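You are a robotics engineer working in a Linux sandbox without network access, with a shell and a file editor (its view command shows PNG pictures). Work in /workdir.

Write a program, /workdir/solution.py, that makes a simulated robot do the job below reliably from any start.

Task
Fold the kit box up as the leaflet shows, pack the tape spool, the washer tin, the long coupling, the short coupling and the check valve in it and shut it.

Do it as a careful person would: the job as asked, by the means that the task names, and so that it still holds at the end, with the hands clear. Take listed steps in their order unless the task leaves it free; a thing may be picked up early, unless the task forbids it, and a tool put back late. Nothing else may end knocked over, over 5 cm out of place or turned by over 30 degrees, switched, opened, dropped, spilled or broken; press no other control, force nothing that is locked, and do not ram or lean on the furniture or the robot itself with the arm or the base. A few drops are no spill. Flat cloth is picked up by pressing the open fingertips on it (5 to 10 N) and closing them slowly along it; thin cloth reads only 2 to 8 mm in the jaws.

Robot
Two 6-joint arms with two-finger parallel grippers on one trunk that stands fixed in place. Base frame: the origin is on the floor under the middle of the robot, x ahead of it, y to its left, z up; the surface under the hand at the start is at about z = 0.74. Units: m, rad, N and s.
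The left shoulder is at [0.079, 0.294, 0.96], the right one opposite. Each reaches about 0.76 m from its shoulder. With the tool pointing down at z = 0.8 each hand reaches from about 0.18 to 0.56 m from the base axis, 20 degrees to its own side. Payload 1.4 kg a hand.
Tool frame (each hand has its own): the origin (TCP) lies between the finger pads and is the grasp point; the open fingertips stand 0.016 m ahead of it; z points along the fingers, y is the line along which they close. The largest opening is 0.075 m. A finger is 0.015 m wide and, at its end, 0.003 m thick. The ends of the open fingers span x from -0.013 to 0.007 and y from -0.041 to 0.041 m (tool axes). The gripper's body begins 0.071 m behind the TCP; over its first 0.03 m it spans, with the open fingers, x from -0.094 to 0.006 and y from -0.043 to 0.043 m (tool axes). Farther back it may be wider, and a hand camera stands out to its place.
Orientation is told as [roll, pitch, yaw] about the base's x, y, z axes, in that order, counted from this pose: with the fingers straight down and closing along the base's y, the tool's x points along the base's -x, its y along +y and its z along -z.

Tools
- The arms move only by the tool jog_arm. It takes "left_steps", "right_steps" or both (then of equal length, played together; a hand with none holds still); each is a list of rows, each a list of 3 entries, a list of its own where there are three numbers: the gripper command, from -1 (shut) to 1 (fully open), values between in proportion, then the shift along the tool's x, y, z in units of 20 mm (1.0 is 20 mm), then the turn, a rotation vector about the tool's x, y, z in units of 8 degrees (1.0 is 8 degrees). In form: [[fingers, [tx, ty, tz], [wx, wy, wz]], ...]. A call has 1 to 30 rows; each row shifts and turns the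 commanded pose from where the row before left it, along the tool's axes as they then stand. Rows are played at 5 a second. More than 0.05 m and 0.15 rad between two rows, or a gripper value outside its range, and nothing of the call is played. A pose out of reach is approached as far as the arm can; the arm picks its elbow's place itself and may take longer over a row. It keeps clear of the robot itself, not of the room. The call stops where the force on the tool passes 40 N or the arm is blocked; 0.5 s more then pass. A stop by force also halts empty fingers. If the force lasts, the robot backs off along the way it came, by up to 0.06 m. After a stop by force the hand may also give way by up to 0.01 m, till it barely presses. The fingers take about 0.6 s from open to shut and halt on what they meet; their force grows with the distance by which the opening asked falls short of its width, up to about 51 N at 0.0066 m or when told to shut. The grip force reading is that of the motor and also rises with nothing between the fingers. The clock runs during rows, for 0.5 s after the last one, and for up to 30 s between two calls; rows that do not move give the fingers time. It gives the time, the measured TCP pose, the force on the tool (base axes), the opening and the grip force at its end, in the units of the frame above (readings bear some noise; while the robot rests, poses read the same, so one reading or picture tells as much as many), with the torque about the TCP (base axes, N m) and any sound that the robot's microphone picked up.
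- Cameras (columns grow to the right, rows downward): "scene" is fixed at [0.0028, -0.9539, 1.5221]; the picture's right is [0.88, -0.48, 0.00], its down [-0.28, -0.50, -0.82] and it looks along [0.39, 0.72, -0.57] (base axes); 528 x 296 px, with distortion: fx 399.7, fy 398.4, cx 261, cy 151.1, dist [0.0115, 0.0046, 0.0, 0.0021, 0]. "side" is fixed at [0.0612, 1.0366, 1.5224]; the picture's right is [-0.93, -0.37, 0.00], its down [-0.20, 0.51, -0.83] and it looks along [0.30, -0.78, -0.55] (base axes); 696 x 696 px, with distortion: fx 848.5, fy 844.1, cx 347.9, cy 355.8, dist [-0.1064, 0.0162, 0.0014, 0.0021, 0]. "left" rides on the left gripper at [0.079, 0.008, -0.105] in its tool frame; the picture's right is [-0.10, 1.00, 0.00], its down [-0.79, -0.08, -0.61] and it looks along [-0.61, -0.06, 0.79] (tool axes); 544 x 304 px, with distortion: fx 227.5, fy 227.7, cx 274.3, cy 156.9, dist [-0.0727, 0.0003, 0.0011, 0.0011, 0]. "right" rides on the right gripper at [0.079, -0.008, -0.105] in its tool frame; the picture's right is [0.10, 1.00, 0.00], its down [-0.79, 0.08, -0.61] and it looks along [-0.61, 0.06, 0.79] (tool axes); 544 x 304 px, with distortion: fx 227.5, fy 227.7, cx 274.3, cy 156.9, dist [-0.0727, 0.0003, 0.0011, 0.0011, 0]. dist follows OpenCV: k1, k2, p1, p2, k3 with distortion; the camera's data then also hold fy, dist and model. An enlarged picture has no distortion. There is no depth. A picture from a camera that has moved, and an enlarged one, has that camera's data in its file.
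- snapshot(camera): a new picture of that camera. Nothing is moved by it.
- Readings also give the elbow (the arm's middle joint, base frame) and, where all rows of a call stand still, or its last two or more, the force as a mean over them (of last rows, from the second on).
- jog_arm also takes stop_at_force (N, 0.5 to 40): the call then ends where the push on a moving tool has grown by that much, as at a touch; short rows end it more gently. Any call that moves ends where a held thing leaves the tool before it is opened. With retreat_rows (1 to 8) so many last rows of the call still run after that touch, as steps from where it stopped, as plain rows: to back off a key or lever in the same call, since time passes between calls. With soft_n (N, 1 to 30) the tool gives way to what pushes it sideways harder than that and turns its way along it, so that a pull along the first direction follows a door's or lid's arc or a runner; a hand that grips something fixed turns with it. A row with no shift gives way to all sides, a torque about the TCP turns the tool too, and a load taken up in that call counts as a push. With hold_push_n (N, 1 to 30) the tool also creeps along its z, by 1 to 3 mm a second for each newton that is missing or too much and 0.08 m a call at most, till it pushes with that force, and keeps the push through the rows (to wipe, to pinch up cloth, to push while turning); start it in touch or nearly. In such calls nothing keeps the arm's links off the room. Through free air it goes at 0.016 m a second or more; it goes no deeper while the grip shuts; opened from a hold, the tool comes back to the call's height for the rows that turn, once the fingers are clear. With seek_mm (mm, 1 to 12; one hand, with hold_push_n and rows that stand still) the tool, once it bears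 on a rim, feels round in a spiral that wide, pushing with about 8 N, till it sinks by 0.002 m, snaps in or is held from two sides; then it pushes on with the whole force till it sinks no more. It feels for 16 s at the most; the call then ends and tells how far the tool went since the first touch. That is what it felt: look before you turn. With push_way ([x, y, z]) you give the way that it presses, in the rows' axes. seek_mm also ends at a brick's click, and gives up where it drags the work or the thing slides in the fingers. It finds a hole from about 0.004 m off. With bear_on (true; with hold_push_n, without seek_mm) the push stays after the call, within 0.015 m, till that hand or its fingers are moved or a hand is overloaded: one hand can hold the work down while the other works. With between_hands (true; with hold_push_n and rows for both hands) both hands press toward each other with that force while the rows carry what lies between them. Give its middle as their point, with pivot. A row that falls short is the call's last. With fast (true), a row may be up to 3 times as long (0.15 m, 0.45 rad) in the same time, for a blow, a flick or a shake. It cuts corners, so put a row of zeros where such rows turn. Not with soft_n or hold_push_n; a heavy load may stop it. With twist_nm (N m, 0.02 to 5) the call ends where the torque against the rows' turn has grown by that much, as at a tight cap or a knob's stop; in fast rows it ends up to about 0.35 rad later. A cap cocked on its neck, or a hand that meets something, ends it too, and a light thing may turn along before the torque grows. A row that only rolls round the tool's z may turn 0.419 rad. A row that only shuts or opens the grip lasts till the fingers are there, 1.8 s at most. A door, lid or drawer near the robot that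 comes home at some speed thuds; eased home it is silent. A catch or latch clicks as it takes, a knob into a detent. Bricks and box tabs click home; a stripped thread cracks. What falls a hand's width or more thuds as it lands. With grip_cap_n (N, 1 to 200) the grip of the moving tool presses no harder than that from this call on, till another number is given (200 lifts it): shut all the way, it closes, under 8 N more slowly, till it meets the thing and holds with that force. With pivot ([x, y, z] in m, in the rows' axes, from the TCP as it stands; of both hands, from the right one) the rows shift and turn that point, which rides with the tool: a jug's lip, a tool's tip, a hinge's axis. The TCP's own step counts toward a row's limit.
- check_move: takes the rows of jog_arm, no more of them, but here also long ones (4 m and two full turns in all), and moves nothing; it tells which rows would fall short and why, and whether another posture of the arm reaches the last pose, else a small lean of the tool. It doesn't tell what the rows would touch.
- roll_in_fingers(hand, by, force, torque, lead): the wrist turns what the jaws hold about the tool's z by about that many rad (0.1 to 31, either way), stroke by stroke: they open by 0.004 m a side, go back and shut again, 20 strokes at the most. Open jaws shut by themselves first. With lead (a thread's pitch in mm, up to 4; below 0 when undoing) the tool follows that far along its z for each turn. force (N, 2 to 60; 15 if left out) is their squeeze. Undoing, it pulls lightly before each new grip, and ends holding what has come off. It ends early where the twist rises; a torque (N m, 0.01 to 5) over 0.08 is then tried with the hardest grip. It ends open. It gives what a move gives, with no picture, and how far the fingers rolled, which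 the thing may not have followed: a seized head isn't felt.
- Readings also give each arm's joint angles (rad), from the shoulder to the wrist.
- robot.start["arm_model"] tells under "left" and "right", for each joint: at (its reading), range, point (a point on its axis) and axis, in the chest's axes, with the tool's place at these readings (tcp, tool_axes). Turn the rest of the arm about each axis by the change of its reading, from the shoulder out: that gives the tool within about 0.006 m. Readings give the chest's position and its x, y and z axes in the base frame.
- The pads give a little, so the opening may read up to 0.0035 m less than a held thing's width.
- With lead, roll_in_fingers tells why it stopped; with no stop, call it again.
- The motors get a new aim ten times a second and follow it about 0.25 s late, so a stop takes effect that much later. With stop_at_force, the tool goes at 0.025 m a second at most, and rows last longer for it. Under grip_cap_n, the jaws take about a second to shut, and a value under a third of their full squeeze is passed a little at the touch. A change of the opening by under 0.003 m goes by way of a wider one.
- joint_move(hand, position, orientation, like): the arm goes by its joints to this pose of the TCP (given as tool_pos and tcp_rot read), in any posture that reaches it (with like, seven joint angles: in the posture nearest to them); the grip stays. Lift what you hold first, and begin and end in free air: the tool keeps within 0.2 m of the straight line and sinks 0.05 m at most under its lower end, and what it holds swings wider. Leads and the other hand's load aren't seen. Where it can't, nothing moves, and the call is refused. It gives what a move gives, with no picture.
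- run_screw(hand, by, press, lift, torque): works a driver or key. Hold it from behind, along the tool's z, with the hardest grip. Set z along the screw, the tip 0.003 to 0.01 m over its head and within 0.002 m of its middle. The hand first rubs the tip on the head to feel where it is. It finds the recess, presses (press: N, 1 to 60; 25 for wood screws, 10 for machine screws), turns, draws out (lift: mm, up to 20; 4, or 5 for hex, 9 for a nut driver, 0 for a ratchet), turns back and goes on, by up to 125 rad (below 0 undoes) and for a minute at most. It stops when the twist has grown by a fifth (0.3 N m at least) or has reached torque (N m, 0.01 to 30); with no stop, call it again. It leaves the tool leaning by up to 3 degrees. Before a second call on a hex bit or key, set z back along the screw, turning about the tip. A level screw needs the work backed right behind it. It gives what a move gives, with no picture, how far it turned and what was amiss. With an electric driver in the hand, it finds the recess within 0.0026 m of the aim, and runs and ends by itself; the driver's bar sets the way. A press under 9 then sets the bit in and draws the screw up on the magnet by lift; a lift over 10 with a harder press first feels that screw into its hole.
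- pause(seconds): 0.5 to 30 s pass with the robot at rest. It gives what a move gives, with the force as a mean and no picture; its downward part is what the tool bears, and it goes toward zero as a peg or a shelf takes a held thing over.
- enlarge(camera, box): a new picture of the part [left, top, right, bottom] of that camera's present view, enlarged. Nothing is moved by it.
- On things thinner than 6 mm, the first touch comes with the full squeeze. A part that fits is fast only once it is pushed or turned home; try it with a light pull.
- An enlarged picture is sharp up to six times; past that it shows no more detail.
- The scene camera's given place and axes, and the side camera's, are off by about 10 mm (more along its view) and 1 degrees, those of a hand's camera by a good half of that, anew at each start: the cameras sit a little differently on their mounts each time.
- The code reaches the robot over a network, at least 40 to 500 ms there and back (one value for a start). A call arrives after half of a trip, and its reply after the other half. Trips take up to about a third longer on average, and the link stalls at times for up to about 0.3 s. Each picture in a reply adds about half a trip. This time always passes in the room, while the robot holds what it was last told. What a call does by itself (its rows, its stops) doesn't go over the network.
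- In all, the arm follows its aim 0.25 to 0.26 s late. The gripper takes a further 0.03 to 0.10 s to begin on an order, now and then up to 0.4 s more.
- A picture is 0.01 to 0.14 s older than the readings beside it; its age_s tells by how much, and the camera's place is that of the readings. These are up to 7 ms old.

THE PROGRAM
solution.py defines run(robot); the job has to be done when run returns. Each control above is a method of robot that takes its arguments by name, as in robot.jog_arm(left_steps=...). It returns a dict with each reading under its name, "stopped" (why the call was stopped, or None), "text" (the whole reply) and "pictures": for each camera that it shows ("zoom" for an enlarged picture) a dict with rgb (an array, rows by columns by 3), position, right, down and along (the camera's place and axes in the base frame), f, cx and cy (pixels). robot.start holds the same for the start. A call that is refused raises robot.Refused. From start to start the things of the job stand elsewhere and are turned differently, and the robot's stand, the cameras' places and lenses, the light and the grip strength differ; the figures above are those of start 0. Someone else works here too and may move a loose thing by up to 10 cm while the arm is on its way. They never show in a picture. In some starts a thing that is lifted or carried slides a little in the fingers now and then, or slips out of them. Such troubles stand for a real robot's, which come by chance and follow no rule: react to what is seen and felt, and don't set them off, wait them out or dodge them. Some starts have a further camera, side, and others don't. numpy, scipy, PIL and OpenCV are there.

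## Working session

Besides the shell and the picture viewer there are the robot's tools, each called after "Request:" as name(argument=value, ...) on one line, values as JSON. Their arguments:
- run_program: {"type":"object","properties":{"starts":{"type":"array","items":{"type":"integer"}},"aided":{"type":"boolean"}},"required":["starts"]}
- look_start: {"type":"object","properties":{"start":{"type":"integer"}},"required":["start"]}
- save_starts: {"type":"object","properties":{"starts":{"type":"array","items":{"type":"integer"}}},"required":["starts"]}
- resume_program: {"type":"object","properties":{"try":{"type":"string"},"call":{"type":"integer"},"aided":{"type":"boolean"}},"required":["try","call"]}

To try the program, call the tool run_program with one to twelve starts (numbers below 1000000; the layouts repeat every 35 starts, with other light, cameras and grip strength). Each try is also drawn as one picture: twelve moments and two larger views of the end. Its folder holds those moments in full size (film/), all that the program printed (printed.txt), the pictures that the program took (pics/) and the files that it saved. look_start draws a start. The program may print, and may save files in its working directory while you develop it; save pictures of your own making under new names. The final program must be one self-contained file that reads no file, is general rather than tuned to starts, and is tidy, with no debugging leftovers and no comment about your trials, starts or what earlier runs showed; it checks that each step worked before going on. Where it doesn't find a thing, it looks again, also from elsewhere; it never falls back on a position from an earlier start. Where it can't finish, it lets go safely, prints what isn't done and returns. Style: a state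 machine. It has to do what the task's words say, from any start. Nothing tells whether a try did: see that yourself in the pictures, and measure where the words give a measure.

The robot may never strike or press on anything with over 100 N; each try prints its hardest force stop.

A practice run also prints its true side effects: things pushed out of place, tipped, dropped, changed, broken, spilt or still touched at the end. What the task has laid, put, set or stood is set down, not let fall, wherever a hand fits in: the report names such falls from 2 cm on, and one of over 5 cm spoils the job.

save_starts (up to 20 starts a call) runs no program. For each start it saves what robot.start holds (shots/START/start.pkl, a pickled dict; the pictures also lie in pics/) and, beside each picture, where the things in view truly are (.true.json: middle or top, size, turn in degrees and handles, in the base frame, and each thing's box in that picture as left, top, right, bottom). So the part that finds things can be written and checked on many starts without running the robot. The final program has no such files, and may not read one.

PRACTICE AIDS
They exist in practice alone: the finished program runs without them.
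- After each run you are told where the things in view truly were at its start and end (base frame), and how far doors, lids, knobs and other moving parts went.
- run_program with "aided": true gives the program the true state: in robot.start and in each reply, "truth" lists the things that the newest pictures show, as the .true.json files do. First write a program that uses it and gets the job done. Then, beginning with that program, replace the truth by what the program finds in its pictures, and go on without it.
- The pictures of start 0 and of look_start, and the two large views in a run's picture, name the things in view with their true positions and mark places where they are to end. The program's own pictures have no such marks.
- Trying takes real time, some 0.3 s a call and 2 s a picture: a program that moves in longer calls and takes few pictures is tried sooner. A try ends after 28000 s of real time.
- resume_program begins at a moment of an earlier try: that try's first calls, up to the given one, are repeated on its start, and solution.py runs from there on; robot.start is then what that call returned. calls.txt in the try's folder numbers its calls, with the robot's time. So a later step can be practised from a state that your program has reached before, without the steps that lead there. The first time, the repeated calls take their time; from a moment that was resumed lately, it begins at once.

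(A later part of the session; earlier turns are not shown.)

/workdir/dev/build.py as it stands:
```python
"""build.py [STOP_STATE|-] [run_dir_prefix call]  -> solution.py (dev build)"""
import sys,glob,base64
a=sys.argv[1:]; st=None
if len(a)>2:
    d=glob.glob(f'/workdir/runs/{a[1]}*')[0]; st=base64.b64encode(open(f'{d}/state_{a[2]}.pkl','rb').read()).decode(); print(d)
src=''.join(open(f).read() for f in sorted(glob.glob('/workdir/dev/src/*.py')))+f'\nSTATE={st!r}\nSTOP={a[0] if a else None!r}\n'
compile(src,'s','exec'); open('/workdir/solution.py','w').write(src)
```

Request:
resume_program(try="078_start113", call=94, aided=true)

```text
start 113: the program ran to its end; ended at 478 s after 118 calls; force stops 0; side effects: none; picture: runs/082_start113/film.png
truly, at the start (base frame, m): kit box middle [0.436, -0.12, 0.741], turned 29.0 degrees; tape spool middle [0.371, 0.245, 0.748], turned -27.0 degrees; kit box inside top [0.435, -0.119, 0.743], turned 29.0 degrees; washer tin middle [0.525, 0.204, 0.75], turned 116.0 degrees; long coupling middle [0.373, -0.528, 0.761], turned 105.0 degrees; short coupling middle [0.234, -0.385, 0.754], turned -155.0 degrees; check valve middle [0.559, -0.333, 0.752], turned -153.0 degrees; kit box left lid wing middle [0.245, 0.006, 0.741], turned to 0.0 degrees (shut 90.0, open 0.0); kit box lid middle [0.34, 0.055, 0.741], turned to 0.0 degrees (shut 90.0, open 0.0); kit box left front ear middle [0.383, -0.266, 0.741], turned to -0.0 degrees (shut 90.0, open 0.0); kit box lid flap middle [0.296, 0.136, 0.741], turned to 0.0 degrees (shut 90.0, open 0.0); kit box left back ear middle [0.285, -0.087, 0.741], turned to 0.0 degrees (shut 90.0, open 0.0); kit box back wall middle [0.387, -0.031, 0.741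], turned to -0.0 degrees (shut 90.0, open 0.0); kit box left side middle [0.333, -0.177, 0.741], turned to 0.0 degrees (shut 90.0, open 0.0); kit box inner wall middle [0.513, -0.26, 0.741], turned to -0.0 degrees (shut 90.0, open 0.0); kit box wall top middle [0.499, -0.235, 0.741], turned to -0.0 degrees (shut 90.0, open 0.0)
truly, at the end (base frame, m): kit box middle [0.381, -0.126, 0.742], turned 1.0 degrees; tape spool middle [0.381, 0.385, 0.748], turned -2.0 degrees; kit box inside top [0.381, -0.124, 0.743], turned 1.0 degrees; washer tin middle [0.499, 0.388, 0.75], turned 137.0 degrees; long coupling middle [0.373, -0.528, 0.761], turned 105.0 degrees; short coupling middle [0.234, -0.385, 0.754], turned -155.0 degrees; check valve middle [0.496, -0.386, 0.752], turned -161.0 degrees; kit box wall top middle [0.382, -0.257, 0.742], turned to -0.0 degrees (shut 90.0, open 0.0); kit box front wall middle [0.382, -0.228, 0.742], turned to 0.1 degrees (shut 90.0, open 0.0); kit box right front ear middle [0.497, -0.227, 0.75], turned to 0.0 degrees (shut 90.0, open 0.0); kit box inner wall middle [0.383, -0.285, 0.742], turned to 0.0 degrees (shut 90.0, open 0.0); kit box right side middle [0.497, -0.124, 0.751], turned to 20.6 degrees (shut 90.0, open 0.0); kit box lid flap middle [0.378, 0.166, 0.742], turned to 0.2 degrees (shut 90.0, open 0.0); kit box left front ear middle [0.267, -0.229, 0.752], turned to 0.0 degrees (shut 90.0, open 0.0); kit box left lid wing middle [0.273, 0.076, 0.742], turned to 0.2 degrees (shut 90.0, open 0.0); kit box lid middle [0.379, 0.074, 0.741], turned to 0.0 degrees (shut 90.0, open 0.0)
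truly, parts that move: kit box left lid wing turns from 90 (shut) to 0 (open) degrees: 0 at the start, 0 to 0.2 on the way, 0.2 at the end; kit box lid turns from 90 (shut) to 0 (open) degrees: 0 at the start, -0.1 to 0.1 on the way, 0 at the end; kit box left front ear turns from 90 (shut) to 0 (open) degrees: -0 at the start, -0 to -0 on the way, 0 at the end; kit box lid flap turns from 90 (shut) to 0 (open) degrees: 0 at the start, 0 to 0.2 on the way, 0.2 at the end; kit box left back ear turns from 90 (shut) to 0 (open) degrees: 0 at the start, 0 to 0.3 on the way, 0.3 at the end; kit box back wall turns from 90 (shut) to 0 (open) degrees: -0 at the start, -0.1 to 0.1 on the way, -0 at the end; kit box left side turns from 90 (shut) to 0 (open) degrees: 0 at the start, 0 to 53.1 on the way, 23.6 at the end; kit box inner wall turns from 90 (shut) to 0 (open) degrees: -0 at the start, -0 to 0.1 on the way, 0 at the end
```

```bash
cd /workdir; cut -c1-140 runs/082*/log.txt | head -60
```

```text
== CREASE_SIDES call 94 clock 0 real 0
  touches ((0, -30), (10, 8, -12)) ((0, 170), (-10, 8, 12)) 1
    . 95 drag x=436 y=-120 yaw=29
    . 98 drag x=430 yaw=25
  drag [-13.9  -3.5   0. ] [10.6  4.1  0. ]
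  drag [-9.1 -2.8  0. ] [-1.2  1.3  0. ]
    . 100 drag x=427 y=-122 yaw=23
  drag [ 0.8 -0.   0. ] [-3.1  1.9  0. ]
  FIT#0 0.95 426.0 -122.4 23.1 (427 -122 23)
  touches ((0, -30), (10, 8, -12)) ((0, 170), (-10, 8, 12)) 1
    . 109 drag x=423 yaw=21
  drag [-9.5 -0.5  0. ] [6.1 1.4 0. ]
  drag [-8.6 -0.9  0. ] [1.5 0.8 0. ]
  drag [ 0.9 -2.   0. ] [1.3 0.8 0. ]
  FIT#1 0.95 421.9 -123.1 20.5 (423 -123 21)
  touches ((103.0, -143), (10, 12, -22)) ((0, 170), (-10, 8, 12)) 1
    . 120 drag x=395 y=-128 yaw=5
  drag [-21.9  -5.3   0. ] [-2.8 -0.5  0. ]
  drag [-20.   -4.5   0. ] [-2.8 -0.2  0. ]
    . 122 drag x=390 yaw=3
  drag [-11.   -0.3   0. ] [-3.4  0.1  0. ]
    . 123 drag x=387 y=-130
  drag [-5.5  2.2  0. ] [-3.1  0.7  0. ]
  drag [-3.2  2.7  0. ] [-2.6  0.9  0. ]
    . 125 drag x=385 yaw=1
  drag [-1.5  2.8  0. ] [-2.4  0.9  0. ]
    . 126 drag x=381
  FIT#2 0.95 379.7 -129.5 0.4 (381 -130 0)
  FIT#3 0.87 379.7 -129.3 0.3 (381 -130 0)
  table [-147.4   -1.     1.7]
    . 136 crease Sn=4 x=379
    . 137 crease Sn=6
    . 138 crease Sn=12
    . 139 crease Sn=19
    . 140 crease Sn=26
    . 141 crease Sn=33
    . 142 crease Sn=40
  pinch (-142.2, 0) True [(56, 14), (49, 11), (47, 12), (47, 14), (47, 14), (47, 14), (47, 13)]
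    . 143 crease Sn=12
  FIT#4 0.95 377.4 -130.3 0.3 (379 -130 0) Sn=13(12)
== CREASE_SIDES call 147 clock 342.2 real 90
  touches ((0, -30), (10, 8, -12)) ((0, 170), (-10, 8, 12)) 1
  drag [6.8 2.8 0. ] [8.1 2.  0. ]
    . 152 drag y=-127
  drag [5.5 0.9 0. ] [ 5.6 -0.1  0. ]
    . 153 drag x=381
  drag [ 3.7 -0.3  0. ] [ 4.  -1.6  0. ]
  drag [ 3.2 -0.5  0. ] [ 3.4 -1.8  0. ]
  FIT#5 0.95 380.0 -125.9 0.2 (381 -126 0) Sn=13(12)
  FIT#6 0.85 379.3 -125.4 0.1 (381 -126 0)
  table [-146.9   -0.1    1.6]
    . 166 crease Sn=15 x=379
    . 167 crease Sn=19
    . 168 crease Sn=25
    . 169 crease Sn=32
    . 170 crease Sn=38
    . 171 crease Sn=46
    . 172 crease Sn=53
  pinch (-142.2, 0) True [(54, 14), (47, 13), (47, 14), (47, 13), (47, 14), (46, 13), (46, 14)]
    . 173 crease Sn=24
```

```bash
cd /workdir; python dev/build.py -
```

```text
(no output)
```

Request:
run_program(starts=[89,105,106,108,109,111,112,115,119,122,143,148], aided=true)

```text
start 89: the program ran to its end; ended at 1648 s after 723 calls; force stops 0; side effects: none; picture: runs/083_start89/film.png
truly, at the start (base frame, m): kit box middle [0.48, -0.035, 0.741], turned -23.0 degrees; tape spool middle [0.557, 0.432, 0.748], turned 131.0 degrees; kit box inside top [0.481, -0.034, 0.743], turned -23.0 degrees; washer tin middle [0.455, 0.353, 0.75], turned -48.0 degrees; long coupling middle [0.368, -0.25, 0.761], turned 48.0 degrees; short coupling middle [0.574, -0.282, 0.754], turned -13.0 degrees; check valve middle [0.396, -0.336, 0.752], turned -121.0 degrees; kit box left front ear middle [0.332, -0.084, 0.741], turned to -0.0 degrees (shut 90.0, open 0.0); kit box left back ear middle [0.413, 0.104, 0.741], turned to 0.0 degrees (shut 90.0, open 0.0); kit box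 inner wall middle [0.418, -0.182, 0.741], turned to -0.0 degrees (shut 90.0, open 0.0); kit box wall top middle [0.429, -0.156, 0.741], turned to -0.0 degrees (shut 90.0, open 0.0); kit box front wall middle [0.44, -0.129, 0.741], turned to -0.0 degrees (shut 90.0, open 0.0); kit box left side middle [0.373, 0.011, 0.741], turned to 0.0 degrees (shut 90.0, open 0.0); kit box left lid wing middle [0.462, 0.193, 0.741], turned to 0.0 degrees (shut 90.0, open 0.0); kit box back wall middle [0.521, 0.059, 0.741], turned to -0.0 degrees (shut 90.0, open 0.0); kit box right front ear middle [0.548, -0.176, 0.741], turned to -0.0 degrees (shut 90.0, open 0.0)
truly, at the end (base frame, m): kit box middle [0.386, -0.046, 0.741], turned 0.0 degrees; tape spool middle [0.342, -0.069, 0.751], turned 164.0 degrees; kit box inside top [0.386, -0.044, 0.743], turned 0.0 degrees; washer tin middle [0.427, -0.07, 0.753], turned -119.0 degrees; long coupling middle [0.38, -0.016, 0.764], turned 52.0 degrees; short coupling middle [0.434, -0.008, 0.757], turned 48.0 degrees; check valve middle [0.335, -0.007, 0.755], turned -7.0 degrees; kit box wall top middle [0.386, -0.119, 0.793], turned to 84.6 degrees (shut 90.0, open 0.0); kit box left front ear middle [0.324, -0.119, 0.767], turned to 89.6 degrees (shut 90.0, open 0.0); kit box front wall middle [0.386, -0.123, 0.767], turned to 89.5 degrees (shut 90.0, open 0.0); kit box inner wall middle [0.386, -0.116, 0.768], turned to 95.2 degrees (shut 90.0, open 0.0); kit box lid flap middle [0.386, -0.111, 0.765], turned to 84.3 degrees (shut 90.0, open 0.0); kit box right front ear middle [0.448, -0.119, 0.767], turned to 89.6 degrees (shut 90.0, open 0.0); kit box lid middle [0.386, -0.039, 0.789], turned to 94.7 degrees (shut 90.0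, open 0.0); kit box left side middle [0.295, -0.046, 0.767], turned to 90.2 degrees (shut 90.0, open 0.0); kit box left lid wing middle [0.3, -0.041, 0.77], turned to 91.5 degrees (shut 90.0, open 0.0)
truly, parts that move: kit box left front ear turns from 90 (shut) to 0 (open) degrees: -0 at the start, -78.5 to 149.6 on the way, 89.6 at the end; kit box left back ear turns from 90 (shut) to 0 (open) degrees: 0 at the start, -78.5 to 167.5 on the way, 89.5 at the end; kit box inner wall turns from 90 (shut) to 0 (open) degrees: -0 at the start, -0 to 110.7 on the way, 95.2 at the end; kit box wall top turns from 90 (shut) to 0 (open) degrees: -0 at the start, -0 to 98.1 on the way, 84.6 at the end; kit box front wall turns from 90 (shut) to 0 (open) degrees: -0 at the start, -0.1 to 91.7 on the way, 89.5 at the end; kit box left side turns from 90 (shut) to 0 (open) degrees: 0 at the start, 0 to 161.2 on the way, 90.2 at the end; kit box left lid wing turns from 90 (shut) to 0 (open) degrees: 0 at the start, 0 to 172 on the way, 91.5 at the end; kit box back wall turns from 90 (shut) to 0 (open) degrees: -0 at the start, -1.4 to 90.5 on the way, 87.7 at the end
The box is folded, packed and shut.

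start 105: the program ran to its end; ended at 1416 s after 608 calls; force stops 0; side effects: none; picture: runs/083_start105/film.png
truly, at the start (base frame, m): kit box middle [0.442, -0.006, 0.741], turned 0.0 degrees; tape spool middle [0.572, 0.346, 0.748], turned -151.0 degrees; kit box inside top [0.442, -0.004, 0.743], turned 0.0 degrees; washer tin middle [0.383, 0.366, 0.75], turned -132.0 degrees; long coupling middle [0.387, -0.314, 0.761], turned -140.0 degrees; short coupling middle [0.331, -0.245, 0.754], turned 6.0 degrees; check valve middle [0.627, -0.122, 0.752], turned -135.0 degrees; kit box left back ear middle [0.325, 0.096, 0.741], turned to 0.0 degrees (shut 90.0, open 0.0); kit box left lid wing middle [0.335, 0.196, 0.741], turned to 0.0 degrees (shut 90.0, open 0.0); kit box left side middle [0.325, -0.006, 0.741], turned to 0.0 degrees (shut 90.0, open 0.0); kit box back wall middle [0.442, 0.096, 0.741], turned to -0.0 degrees (shut 90.0, open 0.0); kit box left front ear middle [0.325, -0.109, 0.741], turned to -0.0 degrees (shut 90.0, open 0.0); kit box lid middle [0.442, 0.193, 0.741], turned to 0.0 degrees (shut 90.0, open 0.0); kit box lid flap middle [0.442, 0.286, 0.741], turned to 0.0 degrees (shut 90.0, open 0.0); kit box front wall middle [0.442, -0.108, 0.741], turned to -0.0 degrees (shut 90.0, open 0.0); kit box wall top middle [0.442, -0.137, 0.741], turned to -0.0 degrees (shut 90.0, open 0.0)
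truly, at the end (base frame, m): kit box middle [0.385, -0.043, 0.741], turned -1.0 degrees; tape spool middle [0.342, -0.065, 0.751], turned -107.0 degrees; kit box inside top [0.385, -0.042, 0.743], turned -1.0 degrees; washer tin middle [0.429, -0.066, 0.753], turned 151.0 degrees; long coupling middle [0.379, -0.011, 0.764], turned -129.0 degrees; short coupling middle [0.432, -0.01, 0.757], turned 68.0 degrees; check valve middle [0.333, -0.004, 0.755], turned -44.0 degrees; kit box wall top middle [0.384, -0.117, 0.793], turned to 85.5 degrees (shut 90.0, open 0.0); kit box left front ear middle [0.322, -0.116, 0.767], turned to 89.6 degrees (shut 90.0, open 0.0); kit box front wall middle [0.384, -0.12, 0.767], turned to 89.5 degrees (shut 90.0, open 0.0); kit box inner wall middle [0.384, -0.114, 0.768], turned to 95.0 degrees (shut 90.0, open 0.0); kit box lid flap middle [0.384, -0.109, 0.766], turned to 83.6 degrees (shut 90.0, open 0.0); kit box right front ear middle [0.446, -0.118, 0.767], turned to 89.6 degrees (shut 90.0, open 0.0); kit box lid middle [0.385, -0.036, 0.79], turned to 94.7 degrees (shut 90.0, open 0.0); kit box left side middle [0.294, -0.042, 0.767], turned to 90.0 degrees (shut 90.0, open 0.0); kit box left lid wing middle [0.299, -0.037, 0.77], turned to 91.8 degrees (shut 90.0, open 0.0)
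truly, parts that move: kit box left back ear turns from 90 (shut) to 0 (open) degrees: 0 at the start, -78 to 167.7 on the way, 89.5 at the end; kit box left lid wing turns from 90 (shut) to 0 (open) degrees: 0 at the start, 0 to 172 on the way, 91.8 at the end; kit box left side turns from 90 (shut) to 0 (open) degrees: 0 at the start, 0 to 161.1 on the way, 90 at the end; kit box back wall turns from 90 (shut) to 0 (open) degrees: -0 at the start, -1.4 to 90.5 on the way, 87.7 at the end; kit box left front ear turns from 90 (shut) to 0 (open) degrees: -0 at the start, -78 to 149.9 on the way, 89.6 at the end; kit box lid turns from 90 (shut) to 0 (open) degrees: 0 at the start, -0.6 to 95 on the way, 94.7 at the end; kit box lid flap turns from 90 (shut) to 0 (open) degrees: 0 at the start, 0 to 116.2 on the way, 83.6 at the end; kit box front wall turns from 90 (shut) to 0 (open) degrees: -0 at the start, -0.1 to 91.9 on the way, 89.5 at the end
The box is folded, packed and shut.

start 106: the program ran to its end; ended at 1616 s after 700 calls; force stops 0; side effects: none; picture: runs/083_start106/film.png
truly, at the start (base frame, m): kit box middle [0.396, -0.075, 0.741], turned -28.0 degrees; tape spool middle [0.364, 0.333, 0.748], turned -163.0 degrees; kit box inside top [0.397, -0.074, 0.743], turned -28.0 degrees; washer tin middle [0.596, 0.255, 0.75], turned -10.0 degrees; long coupling middle [0.532, -0.329, 0.761], turned 174.0 degrees; short coupling middle [0.288, -0.29, 0.754], turned -19.0 degrees; check valve middle [0.238, -0.267, 0.752], turned 6.0 degrees; kit box inner wall middle [0.321, -0.216, 0.741], turned to -0.0 degrees (shut 90.0, open 0.0); kit box wall top middle [0.334, -0.191, 0.741], turned to -0.0 degrees (shut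 90.0, open 0.0); kit box front wall middle [0.348, -0.165, 0.741], turned to -0.0 degrees (shut 90.0, open 0.0); kit box right front ear middle [0.451, -0.221, 0.741], turned to -0.0 degrees (shut 90.0, open 0.0); kit box left front ear middle [0.245, -0.111, 0.741], turned to -0.0 degrees (shut 90.0, open 0.0); kit box right side middle [0.499, -0.13, 0.741], turned to 0.0 degrees (shut 90.0, open 0.0); kit box left side middle [0.293, -0.02, 0.741], turned to 0.0 degrees (shut 90.0, open 0.0); kit box back wall middle [0.444, 0.015, 0.741], turned to -0.0 degrees (shut 90.0, open 0.0); kit box right back ear middle [0.547, -0.04, 0.741], turned to 0.0 degrees (shut 90.0, open 0.0)
truly, at the end (base frame, m): kit box middle [0.384, -0.04, 0.741], turned 1.0 degrees; tape spool middle [0.341, -0.067, 0.751], turned -126.0 degrees; kit box inside top [0.384, -0.039, 0.743], turned 1.0 degrees; washer tin middle [0.426, -0.07, 0.753], turned -70.0 degrees; long coupling middle [0.378, -0.018, 0.764], turned -160.0 degrees; short coupling middle [0.43, -0.011, 0.757], turned 107.0 degrees; check valve middle [0.335, -0.011, 0.755], turned 23.0 degrees; kit box wall top middle [0.385, -0.114, 0.793], turned to 84.2 degrees (shut 90.0, open 0.0); kit box left front ear middle [0.322, -0.115, 0.767], turned to 89.6 degrees (shut 90.0, open 0.0); kit box front wall middle [0.385, -0.117, 0.767], turned to 89.5 degrees (shut 90.0, open 0.0); kit box inner wall middle [0.384, -0.111, 0.768], turned to 95.9 degrees (shut 90.0, open 0.0); kit box lid flap middle [0.384, -0.106, 0.765], turned to 84.0 degrees (shut 90.0, open 0.0); kit box right front ear middle [0.447, -0.113, 0.767], turned to 89.6 degrees (shut 90.0, open 0.0); kit box lid middle [0.383, -0.033, 0.789], turned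 to 94.7 degrees (shut 90.0, open 0.0); kit box left side middle [0.292, -0.042, 0.767], turned to 89.7 degrees (shut 90.0, open 0.0); kit box left lid wing middle [0.297, -0.037, 0.77], turned to 91.4 degrees (shut 90.0, open 0.0)
truly, parts that move: kit box inner wall turns from 90 (shut) to 0 (open) degrees: -0 at the start, -0 to 109.2 on the way, 95.9 at the end; kit box wall top turns from 90 (shut) to 0 (open) degrees: -0 at the start, -0 to 97.7 on the way, 84.2 at the end; kit box front wall turns from 90 (shut) to 0 (open) degrees: -0 at the start, -0.1 to 91.6 on the way, 89.5 at the end; kit box right front ear turns from 90 (shut) to 0 (open) degrees: -0 at the start, -74.9 to 148.1 on the way, 89.6 at the end; kit box left front ear turns from 90 (shut) to 0 (open) degrees: -0 at the start, -78.5 to 149.6 on the way, 89.6 at the end; kit box right side turns from 90 (shut) to 0 (open) degrees: 0 at the start, 0 to 160.2 on the way, 90.1 at the end; kit box left side turns from 90 (shut) to 0 (open) degrees: 0 at the start, 0 to 161.2 on the way, 89.7 at the end; kit box back wall turns from 90 (shut) to 0 (open) degrees: -0 at the start, -1.5 to 90.5 on the way, 87.7 at the end
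The box is folded, packed and shut.

start 108: the program ran to its end; ended at 1742 s after 773 calls; force stops 0; side effects: none; picture: runs/083_start108/film.png
truly, at the start (base frame, m): kit box middle [0.441, -0.128, 0.741], turned -35.0 degrees; tape spool middle [0.472, 0.342, 0.748], turned -48.0 degrees; kit box inside top [0.442, -0.126, 0.743], turned -35.0 degrees; washer tin middle [0.676, 0.317, 0.75], turned 70.0 degrees; long coupling middle [0.481, -0.395, 0.761], turned -55.0 degrees; short coupling middle [0.476, -0.534, 0.754], turned 130.0 degrees; check valve middle [0.341, -0.371, 0.752], turned 7.0 degrees; kit box inner wall middle [0.35, -0.259, 0.741], turned to -0.0 degrees (shut 90.0, open 0.0); kit box wall top middle [0.366, -0.235, 0.741], turned to -0.0 degrees (shut 90.0, open 0.0); kit box left lid wing middle [0.469, 0.099, 0.741], turned to 0.0 degrees (shut 90.0, open 0.0); kit box right front ear middle [0.479, -0.279, 0.741], turned to -0.0 degrees (shut 90.0, open 0.0); kit box front wall middle [0.383, -0.212, 0.741], turned to -0.0 degrees (shut 90.0, open 0.0)
truly, at the end (base frame, m): kit box middle [0.388, -0.043, 0.741], turned 0.0 degrees; tape spool middle [0.348, -0.066, 0.751], turned -4.0 degrees; kit box inside top [0.388, -0.041, 0.743], turned 0.0 degrees; washer tin middle [0.431, -0.066, 0.753], turned 5.0 degrees; long coupling middle [0.383, -0.013, 0.764], turned -8.0 degrees; short coupling middle [0.436, -0.008, 0.757], turned -134.0 degrees; check valve middle [0.337, -0.002, 0.755], turned 129.0 degrees; kit box wall top middle [0.388, -0.117, 0.793], turned to 84.8 degrees (shut 90.0, open 0.0); kit box left front ear middle [0.326, -0.117, 0.767], turned to 89.6 degrees (shut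 90.0, open 0.0); kit box front wall middle [0.388, -0.12, 0.767], turned to 89.5 degrees (shut 90.0, open 0.0); kit box inner wall middle [0.388, -0.113, 0.768], turned to 95.3 degrees (shut 90.0, open 0.0); kit box lid flap middle [0.388, -0.109, 0.766], turned to 84.0 degrees (shut 90.0, open 0.0); kit box right front ear middle [0.45, -0.116, 0.767], turned to 89.6 degrees (shut 90.0, open 0.0); kit box left side middle [0.297, -0.044, 0.767], turned to 90.3 degrees (shut 90.0, open 0.0); kit box lid middle [0.388, -0.036, 0.79], turned to 94.7 degrees (shut 90.0, open 0.0); kit box left lid wing middle [0.301, -0.039, 0.77], turned to 91.3 degrees (shut 90.0, open 0.0)
truly, parts that move: kit box inner wall turns from 90 (shut) to 0 (open) degrees: -0 at the start, -0 to 110 on the way, 95.3 at the end; kit box wall top turns from 90 (shut) to 0 (open) degrees: -0 at the start, -0 to 97.7 on the way, 84.8 at the end; kit box left lid wing turns from 90 (shut) to 0 (open) degrees: 0 at the start, 0 to 172 on the way, 91.3 at the end; kit box right front ear turns from 90 (shut) to 0 (open) degrees: -0 at the start, -78.1 to 148.9 on the way, 89.6 at the end; kit box front wall turns from 90 (shut) to 0 (open) degrees: -0 at the start, -0.1 to 90.9 on the way, 89.5 at the end; kit box left front ear turns from 90 (shut) to 0 (open) degrees: -0 at the start, -78.3 to 150.5 on the way, 89.6 at the end; kit box right side turns from 90 (shut) to 0 (open) degrees: 0 at the start, 0 to 161 on the way, 90.2 at the end; kit box left side turns from 90 (shut) to 0 (open) degrees: 0 at the start, -0.2 to 161.1 on the way, 90.3 at the end
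The box is folded, packed and shut.

start 109: the program ran to its end; ended at 1570 s after 671 calls; force stops 0; side effects: none; picture: runs/083_start109/film.png
truly, at the start (base frame, m): kit box middle [0.431, -0.002, 0.741], turned 2.0 degrees; tape spool middle [0.655, 0.384, 0.748], turned 4.0 degrees; kit box inside top [0.431, -0.001, 0.743], turned 2.0 degrees; washer tin middle [0.338, 0.355, 0.75], turned 13.0 degrees; long coupling middle [0.537, -0.214, 0.761], turned -105.0 degrees; short coupling middle [0.514, -0.326, 0.754], turned -163.0 degrees; check valve middle [0.436, -0.266, 0.752], turned -113.0 degrees; kit box left back ear middle [0.311, 0.096, 0.741], turned to 0.0 degrees (shut 90.0, open 0.0); kit box left lid wing middle [0.318, 0.197, 0.741], turned to 0.0 degrees (shut 90.0, open 0.0); kit box back wall middle [0.428, 0.1, 0.741], turned to -0.0 degrees (shut 90.0, open 0.0); kit box lid middle [0.425, 0.197, 0.741], turned to 0.0 degrees (shut 90.0, open 0.0); kit box left side middle [0.314, -0.006, 0.741], turned to 0.0 degrees (shut 90.0, open 0.0); kit box lid flap middle [0.422, 0.289, 0.741], turned to 0.0 degrees (shut 90.0, open 0.0); kit box right lid wing middle [0.531, 0.204, 0.741], turned to 0.0 degrees (shut 90.0, open 0.0); kit box right back ear middle [0.545, 0.103, 0.741], turned to 0.0 degrees (shut 90.0, open 0.0); kit box left front ear middle [0.318, -0.109, 0.741], turned to -0.0 degrees (shut 90.0, open 0.0)
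truly, at the end (base frame, m): kit box middle [0.392, -0.044, 0.741], turned 2.0 degrees; tape spool middle [0.348, -0.072, 0.751], turned 54.0 degrees; kit box inside top [0.392, -0.042, 0.743], turned 2.0 degrees; washer tin middle [0.438, -0.068, 0.753], turned -61.0 degrees; check valve middle [0.342, -0.011, 0.755], turned -10.0 degrees; kit box wall top middle [0.395, -0.118, 0.793], turned to 85.1 degrees (shut 90.0, open 0.0); kit box left front ear middle [0.333, -0.12, 0.767], turned to 89.6 degrees (shut 90.0, open 0.0); kit box front wall middle [0.395, -0.121, 0.767], turned to 89.5 degrees (shut 90.0, open 0.0); kit box inner wall middle [0.395, -0.114, 0.768], turned to 95.3 degrees (shut 90.0, open 0.0); kit box lid flap middle [0.394, -0.11, 0.766], turned to 83.9 degrees (shut 90.0, open 0.0); kit box right front ear middle [0.457, -0.115, 0.767], turned to 89.6 degrees (shut 90.0, open 0.0); kit box left side middle [0.301, -0.048, 0.767], turned to 90.1 degrees (shut 90.0, open 0.0); kit box left lid wing middle [0.306, -0.043, 0.77], turned to 92.0 degrees (shut 90.0, open 0.0); kit box lid middle [0.392, -0.037, 0.79], turned to 94.5 degrees (shut 90.0, open 0.0); kit box back wall middle [0.389, 0.033, 0.767], turned to 87.7 degrees (shut 90.0, open 0.0); kit box left back ear middle [0.326, 0.027, 0.767], turned to 89.5 degrees (shut 90.0, open 0.0)
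truly, parts that move: kit box left back ear turns from 90 (shut) to 0 (open) degrees: 0 at the start, -78.9 to 167.1 on the way, 89.5 at the end; kit box left lid wing turns from 90 (shut) to 0 (open) degrees: 0 at the start, 0 to 172 on the way, 92 at the end; kit box back wall turns from 90 (shut) to 0 (open) degrees: -0 at the start, -1.4 to 90.5 on the way, 87.7 at the end; kit box lid turns from 90 (shut) to 0 (open) degrees: 0 at the start, -0.8 to 95 on the way, 94.5 at the end; kit box left side turns from 90 (shut) to 0 (open) degrees: 0 at the start, 0 to 161.3 on the way, 90.1 at the end; kit box lid flap turns from 90 (shut) to 0 (open) degrees: 0 at the start, 0 to 115.7 on the way, 83.9 at the end; kit box right lid wing turns from 90 (shut) to 0 (open) degrees: 0 at the start, 0 to 172 on the way, 93 at the end; kit box right back ear turns from 90 (shut) to 0 (open) degrees: 0 at the start, -76.1 to 167.5 on the way, 89.5 at the end
While packing the parts: the tape spool isn't in the fingers.
The box is folded, packed and shut.

start 111: the program ran to its end; ended at 1681 s after 651 calls; force stops 0; side effects: none; picture: runs/083_start111/film.png
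truly, at the start (base frame, m): kit box middle [0.482, -0.125, 0.741], turned -27.0 degrees; tape spool middle [0.341, 0.121, 0.748], turned 146.0 degrees; kit box inside top [0.483, -0.123, 0.743], turned -27.0 degrees; washer tin middle [0.602, 0.276, 0.75], turned -133.0 degrees; long coupling middle [0.324, -0.37, 0.761], turned -15.0 degrees; short coupling middle [0.686, -0.358, 0.754], turned 121.0 degrees; check valve middle [0.349, -0.453, 0.752], turned -12.0 degrees; kit box inner wall middle [0.411, -0.267, 0.741], turned to -0.0 degrees (shut 90.0, open 0.0); kit box wall top middle [0.423, -0.242, 0.741], turned to -0.0 degrees (shut 90.0, open 0.0); kit box front wall middle [0.436, -0.216, 0.741], turned to -0.0 degrees (shut 90.0, open 0.0); kit box left front ear middle [0.332, -0.164, 0.741], turned to -0.0 degrees (shut 90.0, open 0.0); kit box left side middle [0.378, -0.072, 0.741], turned to 0.0 degrees (shut 90.0, open 0.0); kit box left back ear middle [0.424, 0.019, 0.741], turned to 0.0 degrees (shut 90.0, open 0.0); kit box right front ear middle [0.541, -0.269, 0.741], turned to -0.0 degrees (shut 90.0, open 0.0); kit box left lid wing middle [0.478, 0.104, 0.741], turned to 0.0 degrees (shut 90.0, open 0.0); kit box right side middle [0.587, -0.178, 0.741], turned to 0.0 degrees (shut 90.0, open 0.0)
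truly, at the end (base frame, m): kit box middle [0.39, -0.044, 0.741], turned 1.0 degrees; tape spool middle [0.348, -0.066, 0.751], turned -133.0 degrees; kit box inside top [0.39, -0.043, 0.743], turned 1.0 degrees; washer tin middle [0.432, -0.07, 0.753], turned 165.0 degrees; short coupling middle [0.431, -0.018, 0.757], turned -152.0 degrees; kit box wall top middle [0.39, -0.118, 0.793], turned to 84.3 degrees (shut 90.0, open 0.0); kit box left front ear middle [0.328, -0.118, 0.767], turned to 89.6 degrees (shut 90.0, open 0.0); kit box front wall middle [0.39, -0.121, 0.767], turned to 89.5 degrees (shut 90.0, open 0.0); kit box inner wall middle [0.39, -0.114, 0.768], turned to 95.1 degrees (shut 90.0, open 0.0); kit box lid flap middle [0.39, -0.11, 0.766], turned to 84.8 degrees (shut 90.0, open 0.0); kit box right front ear middle [0.452, -0.117, 0.767], turned to 89.6 degrees (shut 90.0, open 0.0); kit box left side middle [0.298, -0.045, 0.767], turned to 90.2 degrees (shut 90.0, open 0.0); kit box lid middle [0.389, -0.037, 0.79], turned to 94.7 degrees (shut 90.0, open 0.0); kit box left lid wing middle [0.303, -0.04, 0.77], turned to 92.3 degrees (shut 90.0, open 0.0); kit box left back ear middle [0.326, 0.029, 0.767], turned to 89.5 degrees (shut 90.0, open 0.0); kit box back wall middle [0.389, 0.033, 0.767], turned to 87.7 degrees (shut 90.0, open 0.0)
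truly, parts that move: kit box inner wall turns from 90 (shut) to 0 (open) degrees: -0 at the start, -0 to 110 on the way, 95.1 at the end; kit box wall top turns from 90 (shut) to 0 (open) degrees: -0 at the start, -0 to 98.3 on the way, 84.3 at the end; kit box front wall turns from 90 (shut) to 0 (open) degrees: -0 at the start, -0.1 to 90.8 on the way, 89.5 at the end; kit box left front ear turns from 90 (shut) to 0 (open) degrees: -0 at the start, -78.8 to 149.2 on the way, 89.6 at the end; kit box left side turns from 90 (shut) to 0 (open) degrees: 0 at the start, 0 to 161.5 on the way, 90.2 at the end; kit box left back ear turns from 90 (shut) to 0 (open) degrees: 0 at the start, -78.9 to 167.7 on the way, 89.5 at the end; kit box right front ear turns from 90 (shut) to 0 (open) degrees: -0 at the start, -77.3 to 149.1 on the way, 89.6 at the end; kit box left lid wing turns from 90 (shut) to 0 (open) degrees: 0 at the start, 0 to 172 on the way, 92.3 at the end
While clearing room to fold: the washer tin isn't in the fingers.
The box is folded, packed and shut.

start 112: the program ran to its end; ended at 1519 s after 665 calls; force stops 0; side effects: none; picture: runs/083_start112/film.png
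truly, at the start (base frame, m): kit box middle [0.48, -0.018, 0.741], turned -177.0 degrees; tape spool middle [0.6, 0.238, 0.748], turned 68.0 degrees; kit box inside top [0.481, -0.019, 0.743], turned -177.0 degrees; washer tin middle [0.388, 0.226, 0.75], turned 156.0 degrees; long coupling middle [0.457, -0.527, 0.761], turned 88.0 degrees; short coupling middle [0.377, -0.417, 0.754], turned -55.0 degrees; check valve middle [0.566, -0.394, 0.752], turned -9.0 degrees; kit box right lid wing middle [0.386, -0.226, 0.741], turned to 0.0 degrees (shut 90.0, open 0.0); kit box right back ear middle [0.37, -0.126, 0.741], turned to 0.0 degrees (shut 90.0, open 0.0); kit box lid middle [0.492, -0.217, 0.741], turned to 0.0 degrees (shut 90.0, open 0.0); kit box back wall middle [0.487, -0.12, 0.741], turned to -0.0 degrees (shut 90.0, open 0.0); kit box lid flap middle [0.498, -0.309, 0.741], turned to 0.0 degrees (shut 90.0, open 0.0); kit box right side middle [0.363, -0.025, 0.741], turned to 0.0 degrees (shut 90.0, open 0.0); kit box left lid wing middle [0.599, -0.213, 0.741], turned to 0.0 degrees (shut 90.0, open 0.0); kit box right front ear middle [0.358, 0.078, 0.741], turned to -0.0 degrees (shut 90.0, open 0.0); kit box left back ear middle [0.603, -0.112, 0.741], turned to 0.0 degrees (shut 90.0, open 0.0)
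truly, at the end (base frame, m): kit box middle [0.387, 0.046, 0.741], turned 180.0 degrees; tape spool middle [0.342, 0.066, 0.751], turned 32.0 degrees; kit box inside top [0.387, 0.044, 0.743], turned 180.0 degrees; washer tin middle [0.427, 0.068, 0.753], turned 35.0 degrees; long coupling middle [0.385, 0.013, 0.764], turned 73.0 degrees; short coupling middle [0.43, 0.01, 0.757], turned 50.0 degrees; check valve middle [0.337, 0.006, 0.755], turned 90.0 degrees; kit box wall top middle [0.388, 0.12, 0.793], turned to 84.7 degrees (shut 90.0, open 0.0); kit box right front ear middle [0.326, 0.12, 0.767], turned to 89.6 degrees (shut 90.0, open 0.0); kit box front wall middle [0.388, 0.123, 0.767], turned to 89.5 degrees (shut 90.0, open 0.0); kit box inner wall middle [0.388, 0.116, 0.768], turned to 95.0 degrees (shut 90.0, open 0.0); kit box lid flap middle [0.388, 0.111, 0.766], turned to 84.4 degrees (shut 90.0, open 0.0); kit box left front ear middle [0.45, 0.119, 0.767], turned to 89.6 degrees (shut 90.0, open 0.0); kit box right side middle [0.296, 0.047, 0.767], turned to 90.1 degrees (shut 90.0, open 0.0); kit box lid middle [0.387, 0.039, 0.79], turned to 94.7 degrees (shut 90.0, open 0.0); kit box right lid wing middle [0.301, 0.042, 0.77], turned to 91.8 degrees (shut 90.0, open 0.0)
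truly, parts that move: kit box right lid wing turns from 90 (shut) to 0 (open) degrees: 0 at the start, 0 to 172 on the way, 91.8 at the end; kit box right back ear turns from 90 (shut) to 0 (open) degrees: 0 at the start, -78.8 to 167.1 on the way, 89.5 at the end; kit box lid turns from 90 (shut) to 0 (open) degrees: 0 at the start, -0.8 to 95 on the way, 94.7 at the end; kit box back wall turns from 90 (shut) to 0 (open) degrees: -0 at the start, -1.4 to 90.5 on the way, 87.7 at the end; kit box lid flap turns from 90 (shut) to 0 (open) degrees: 0 at the start, 0 to 116 on the way, 84.4 at the end; kit box right side turns from 90 (shut) to 0 (open) degrees: 0 at the start, 0 to 161.5 on the way, 90.1 at the end; kit box left lid wing turns from 90 (shut) to 0 (open) degrees: 0 at the start, 0 to 172 on the way, 92.1 at the end; kit box right front ear turns from 90 (shut) to 0 (open) degrees: -0 at the start, -78.9 to 150.1 on the way, 89.6 at the end
While packing the parts: a move was stopped.
The box is folded, packed and shut.

start 115: the program ran to its end; ended at 1510 s after 642 calls; force stops 0; side effects: none; picture: runs/083_start115/film.png
truly, at the start (base frame, m): kit box middle [0.486, -0.128, 0.741], turned 6.0 degrees; tape spool middle [0.432, 0.244, 0.748], turned 88.0 degrees; kit box inside top [0.486, -0.126, 0.743], turned 6.0 degrees; washer tin middle [0.752, 0.217, 0.75], turned -67.0 degrees; long coupling middle [0.338, -0.443, 0.761], turned 40.0 degrees; short coupling middle [0.314, -0.197, 0.754], turned -21.0 degrees; check valve middle [0.407, -0.378, 0.752], turned -154.0 degrees; kit box left lid wing middle [0.361, 0.064, 0.741], turned to 0.0 degrees (shut 90.0, open 0.0); kit box left back ear middle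 [0.36, -0.038, 0.741], turned to 0.0 degrees (shut 90.0, open 0.0); kit box left front ear middle [0.38, -0.241, 0.741], turned to -0.0 degrees (shut 90.0, open 0.0); kit box left side middle [0.37, -0.139, 0.741], turned to 0.0 degrees (shut 90.0, open 0.0); kit box lid middle [0.467, 0.071, 0.741], turned to 0.0 degrees (shut 90.0, open 0.0); kit box front wall middle [0.496, -0.229, 0.741], turned to -0.0 degrees (shut 90.0, open 0.0); kit box wall top middle [0.499, -0.258, 0.741], turned to -0.0 degrees (shut 90.0, open 0.0); kit box back wall middle [0.476, -0.026, 0.741], turned to -0.0 degrees (shut 90.0, open 0.0); kit box inner wall middle [0.502, -0.286, 0.741], turned to -0.0 degrees (shut 90.0, open 0.0)
truly, at the end (base frame, m): kit box middle [0.388, -0.045, 0.741], turned 0.0 degrees; tape spool middle [0.343, -0.066, 0.751], turned 147.0 degrees; kit box inside top [0.388, -0.043, 0.743], turned 0.0 degrees; washer tin middle [0.429, -0.066, 0.753], turned -121.0 degrees; long coupling middle [0.383, -0.015, 0.764], turned 90.0 degrees; short coupling middle [0.436, -0.01, 0.757], turned 47.0 degrees; check valve middle [0.337, -0.007, 0.755], turned -34.0 degrees; kit box wall top middle [0.388, -0.118, 0.793], turned to 84.5 degrees (shut 90.0, open 0.0); kit box left front ear middle [0.326, -0.119, 0.767], turned to 89.6 degrees (shut 90.0, open 0.0); kit box front wall middle [0.388, -0.122, 0.767], turned to 89.5 degrees (shut 90.0, open 0.0); kit box inner wall middle [0.388, -0.115, 0.768], turned to 94.9 degrees (shut 90.0, open 0.0); kit box lid flap middle [0.388, -0.11, 0.765], turned to 84.6 degrees (shut 90.0, open 0.0); kit box right front ear middle [0.45, -0.118, 0.767], turned to 89.6 degrees (shut 90.0, open 0.0); kit box left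 side middle [0.296, -0.045, 0.767], turned to 90.1 degrees (shut 90.0, open 0.0); kit box lid middle [0.388, -0.038, 0.789], turned to 94.8 degrees (shut 90.0, open 0.0); kit box left lid wing middle [0.301, -0.041, 0.77], turned to 91.6 degrees (shut 90.0, open 0.0)
truly, parts that move: kit box left lid wing turns from 90 (shut) to 0 (open) degrees: 0 at the start, 0 to 172 on the way, 91.6 at the end; kit box left back ear turns from 90 (shut) to 0 (open) degrees: 0 at the start, -78.9 to 166.8 on the way, 89.5 at the end; kit box left front ear turns from 90 (shut) to 0 (open) degrees: -0 at the start, -78.8 to 151 on the way, 89.6 at the end; kit box left side turns from 90 (shut) to 0 (open) degrees: 0 at the start, 0 to 161.5 on the way, 90.1 at the end; kit box lid turns from 90 (shut) to 0 (open) degrees: 0 at the start, -0.8 to 95 on the way, 94.8 at the end; kit box front wall turns from 90 (shut) to 0 (open) degrees: -0 at the start, -0.1 to 91 on the way, 89.5 at the end; kit box wall top turns from 90 (shut) to 0 (open) degrees: -0 at the start, -0 to 97.7 on the way, 84.5 at the end; kit box back wall turns from 90 (shut) to 0 (open) degrees: -0 at the start, -1.5 to 90.5 on the way, 87.7 at the end
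The box is folded, packed and shut.

start 119: the program ran to its end; ended at 1481 s after 642 calls; force stops 0; side effects: none; picture: runs/083_start119/film.png
truly, at the start (base frame, m): kit box middle [0.499, 0.012, 0.741], turned 171.0 degrees; tape spool middle [0.377, 0.48, 0.748], turned 11.0 degrees; kit box inside top [0.499, 0.01, 0.743], turned 171.0 degrees; washer tin middle [0.46, 0.284, 0.75], turned 174.0 degrees; long coupling middle [0.327, -0.09, 0.761], turned -102.0 degrees; short coupling middle [0.436, -0.371, 0.754], turned 120.0 degrees; check valve middle [0.542, -0.364, 0.752], turned -101.0 degrees; kit box right lid wing middle [0.362, -0.171, 0.741], turned to 0.0 degrees (shut 90.0, open 0.0); kit box lid middle [0.467, -0.185, 0.741], turned to 0.0 degrees (shut 90.0, open 0.0); kit box right back ear middle [0.367, -0.07, 0.741], turned to 0.0 degrees (shut 90.0, open 0.0); kit box lid flap middle [0.453, -0.276, 0.741], turned to 0.0 degrees (shut 90.0, open 0.0); kit box right front ear middle [0.4, 0.132, 0.741], turned to -0.0 degrees (shut 90.0, open 0.0); kit box back wall middle [0.483, -0.089, 0.741], turned to -0.0 degrees (shut 90.0, open 0.0); kit box right side middle [0.383, 0.03, 0.741], turned to 0.0 degrees (shut 90.0, open 0.0); kit box left lid wing middle [0.572, -0.205, 0.741], turned to 0.0 degrees (shut 90.0, open 0.0); kit box front wall middle [0.515, 0.113, 0.741], turned to -0.0 degrees (shut 90.0, open 0.0)
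truly, at the end (base frame, m): kit box middle [0.386, 0.049, 0.741], turned 180.0 degrees; tape spool middle [0.344, 0.069, 0.751], turned -59.0 degrees; kit box inside top [0.386, 0.047, 0.743], turned 180.0 degrees; washer tin middle [0.422, 0.071, 0.753], turned 43.0 degrees; long coupling middle [0.38, 0.016, 0.764], turned -154.0 degrees; kit box wall top middle [0.386, 0.122, 0.793], turned to 84.1 degrees (shut 90.0, open 0.0); kit box right front ear middle [0.324, 0.122, 0.767], turned to 89.6 degrees (shut 90.0, open 0.0); kit box front wall middle [0.387, 0.126, 0.767], turned to 89.5 degrees (shut 90.0, open 0.0); kit box inner wall middle [0.386, 0.119, 0.768], turned to 95.3 degrees (shut 90.0, open 0.0); kit box left front ear middle [0.449, 0.122, 0.767], turned to 89.6 degrees (shut 90.0, open 0.0); kit box lid middle [0.386, 0.042, 0.789], turned to 94.8 degrees (shut 90.0, open 0.0); kit box right side middle [0.295, 0.049, 0.767], turned to 89.9 degrees (shut 90.0, open 0.0); kit box right lid wing middle [0.3, 0.044, 0.77], turned to 91.5 degrees (shut 90.0, open 0.0); kit box right back ear middle [0.323, -0.024, 0.767], turned to 89.5 degrees (shut 90.0, open 0.0); kit box back wall middle [0.386, -0.029, 0.767], turned to 87.7 degrees (shut 90.0, open 0.0); kit box left side middle [0.478, 0.049, 0.767], turned to 89.9 degrees (shut 90.0, open 0.0)
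truly, parts that move: kit box right lid wing turns from 90 (shut) to 0 (open) degrees: 0 at the start, 0 to 172 on the way, 91.5 at the end; kit box lid turns from 90 (shut) to 0 (open) degrees: 0 at the start, -0.7 to 95 on the way, 94.8 at the end; kit box right back ear turns from 90 (shut) to 0 (open) degrees: 0 at the start, -78.8 to 167.5 on the way, 89.5 at the end; kit box lid flap turns from 90 (shut) to 0 (open) degrees: 0 at the start, 0 to 115 on the way, 84.6 at the end; kit box right front ear turns from 90 (shut) to 0 (open) degrees: -0 at the start, -78.9 to 150.5 on the way, 89.6 at the end; kit box back wall turns from 90 (shut) to 0 (open) degrees: -0 at the start, -1.5 to 90.5 on the way, 87.7 at the end; kit box right side turns from 90 (shut) to 0 (open) degrees: 0 at the start, 0 to 161.3 on the way, 89.9 at the end; kit box left lid wing turns from 90 (shut) to 0 (open) degrees: 0 at the start, 0 to 172 on the way, 91.9 at the end
While packing the parts: the check valve isn't in the fingers.
While packing the parts: a move was stopped.
The box is folded, packed and shut.

start 122: the program ran to its end; ended at 1481 s after 650 calls; force stops 0; side effects: none; picture: runs/083_start122/film.png
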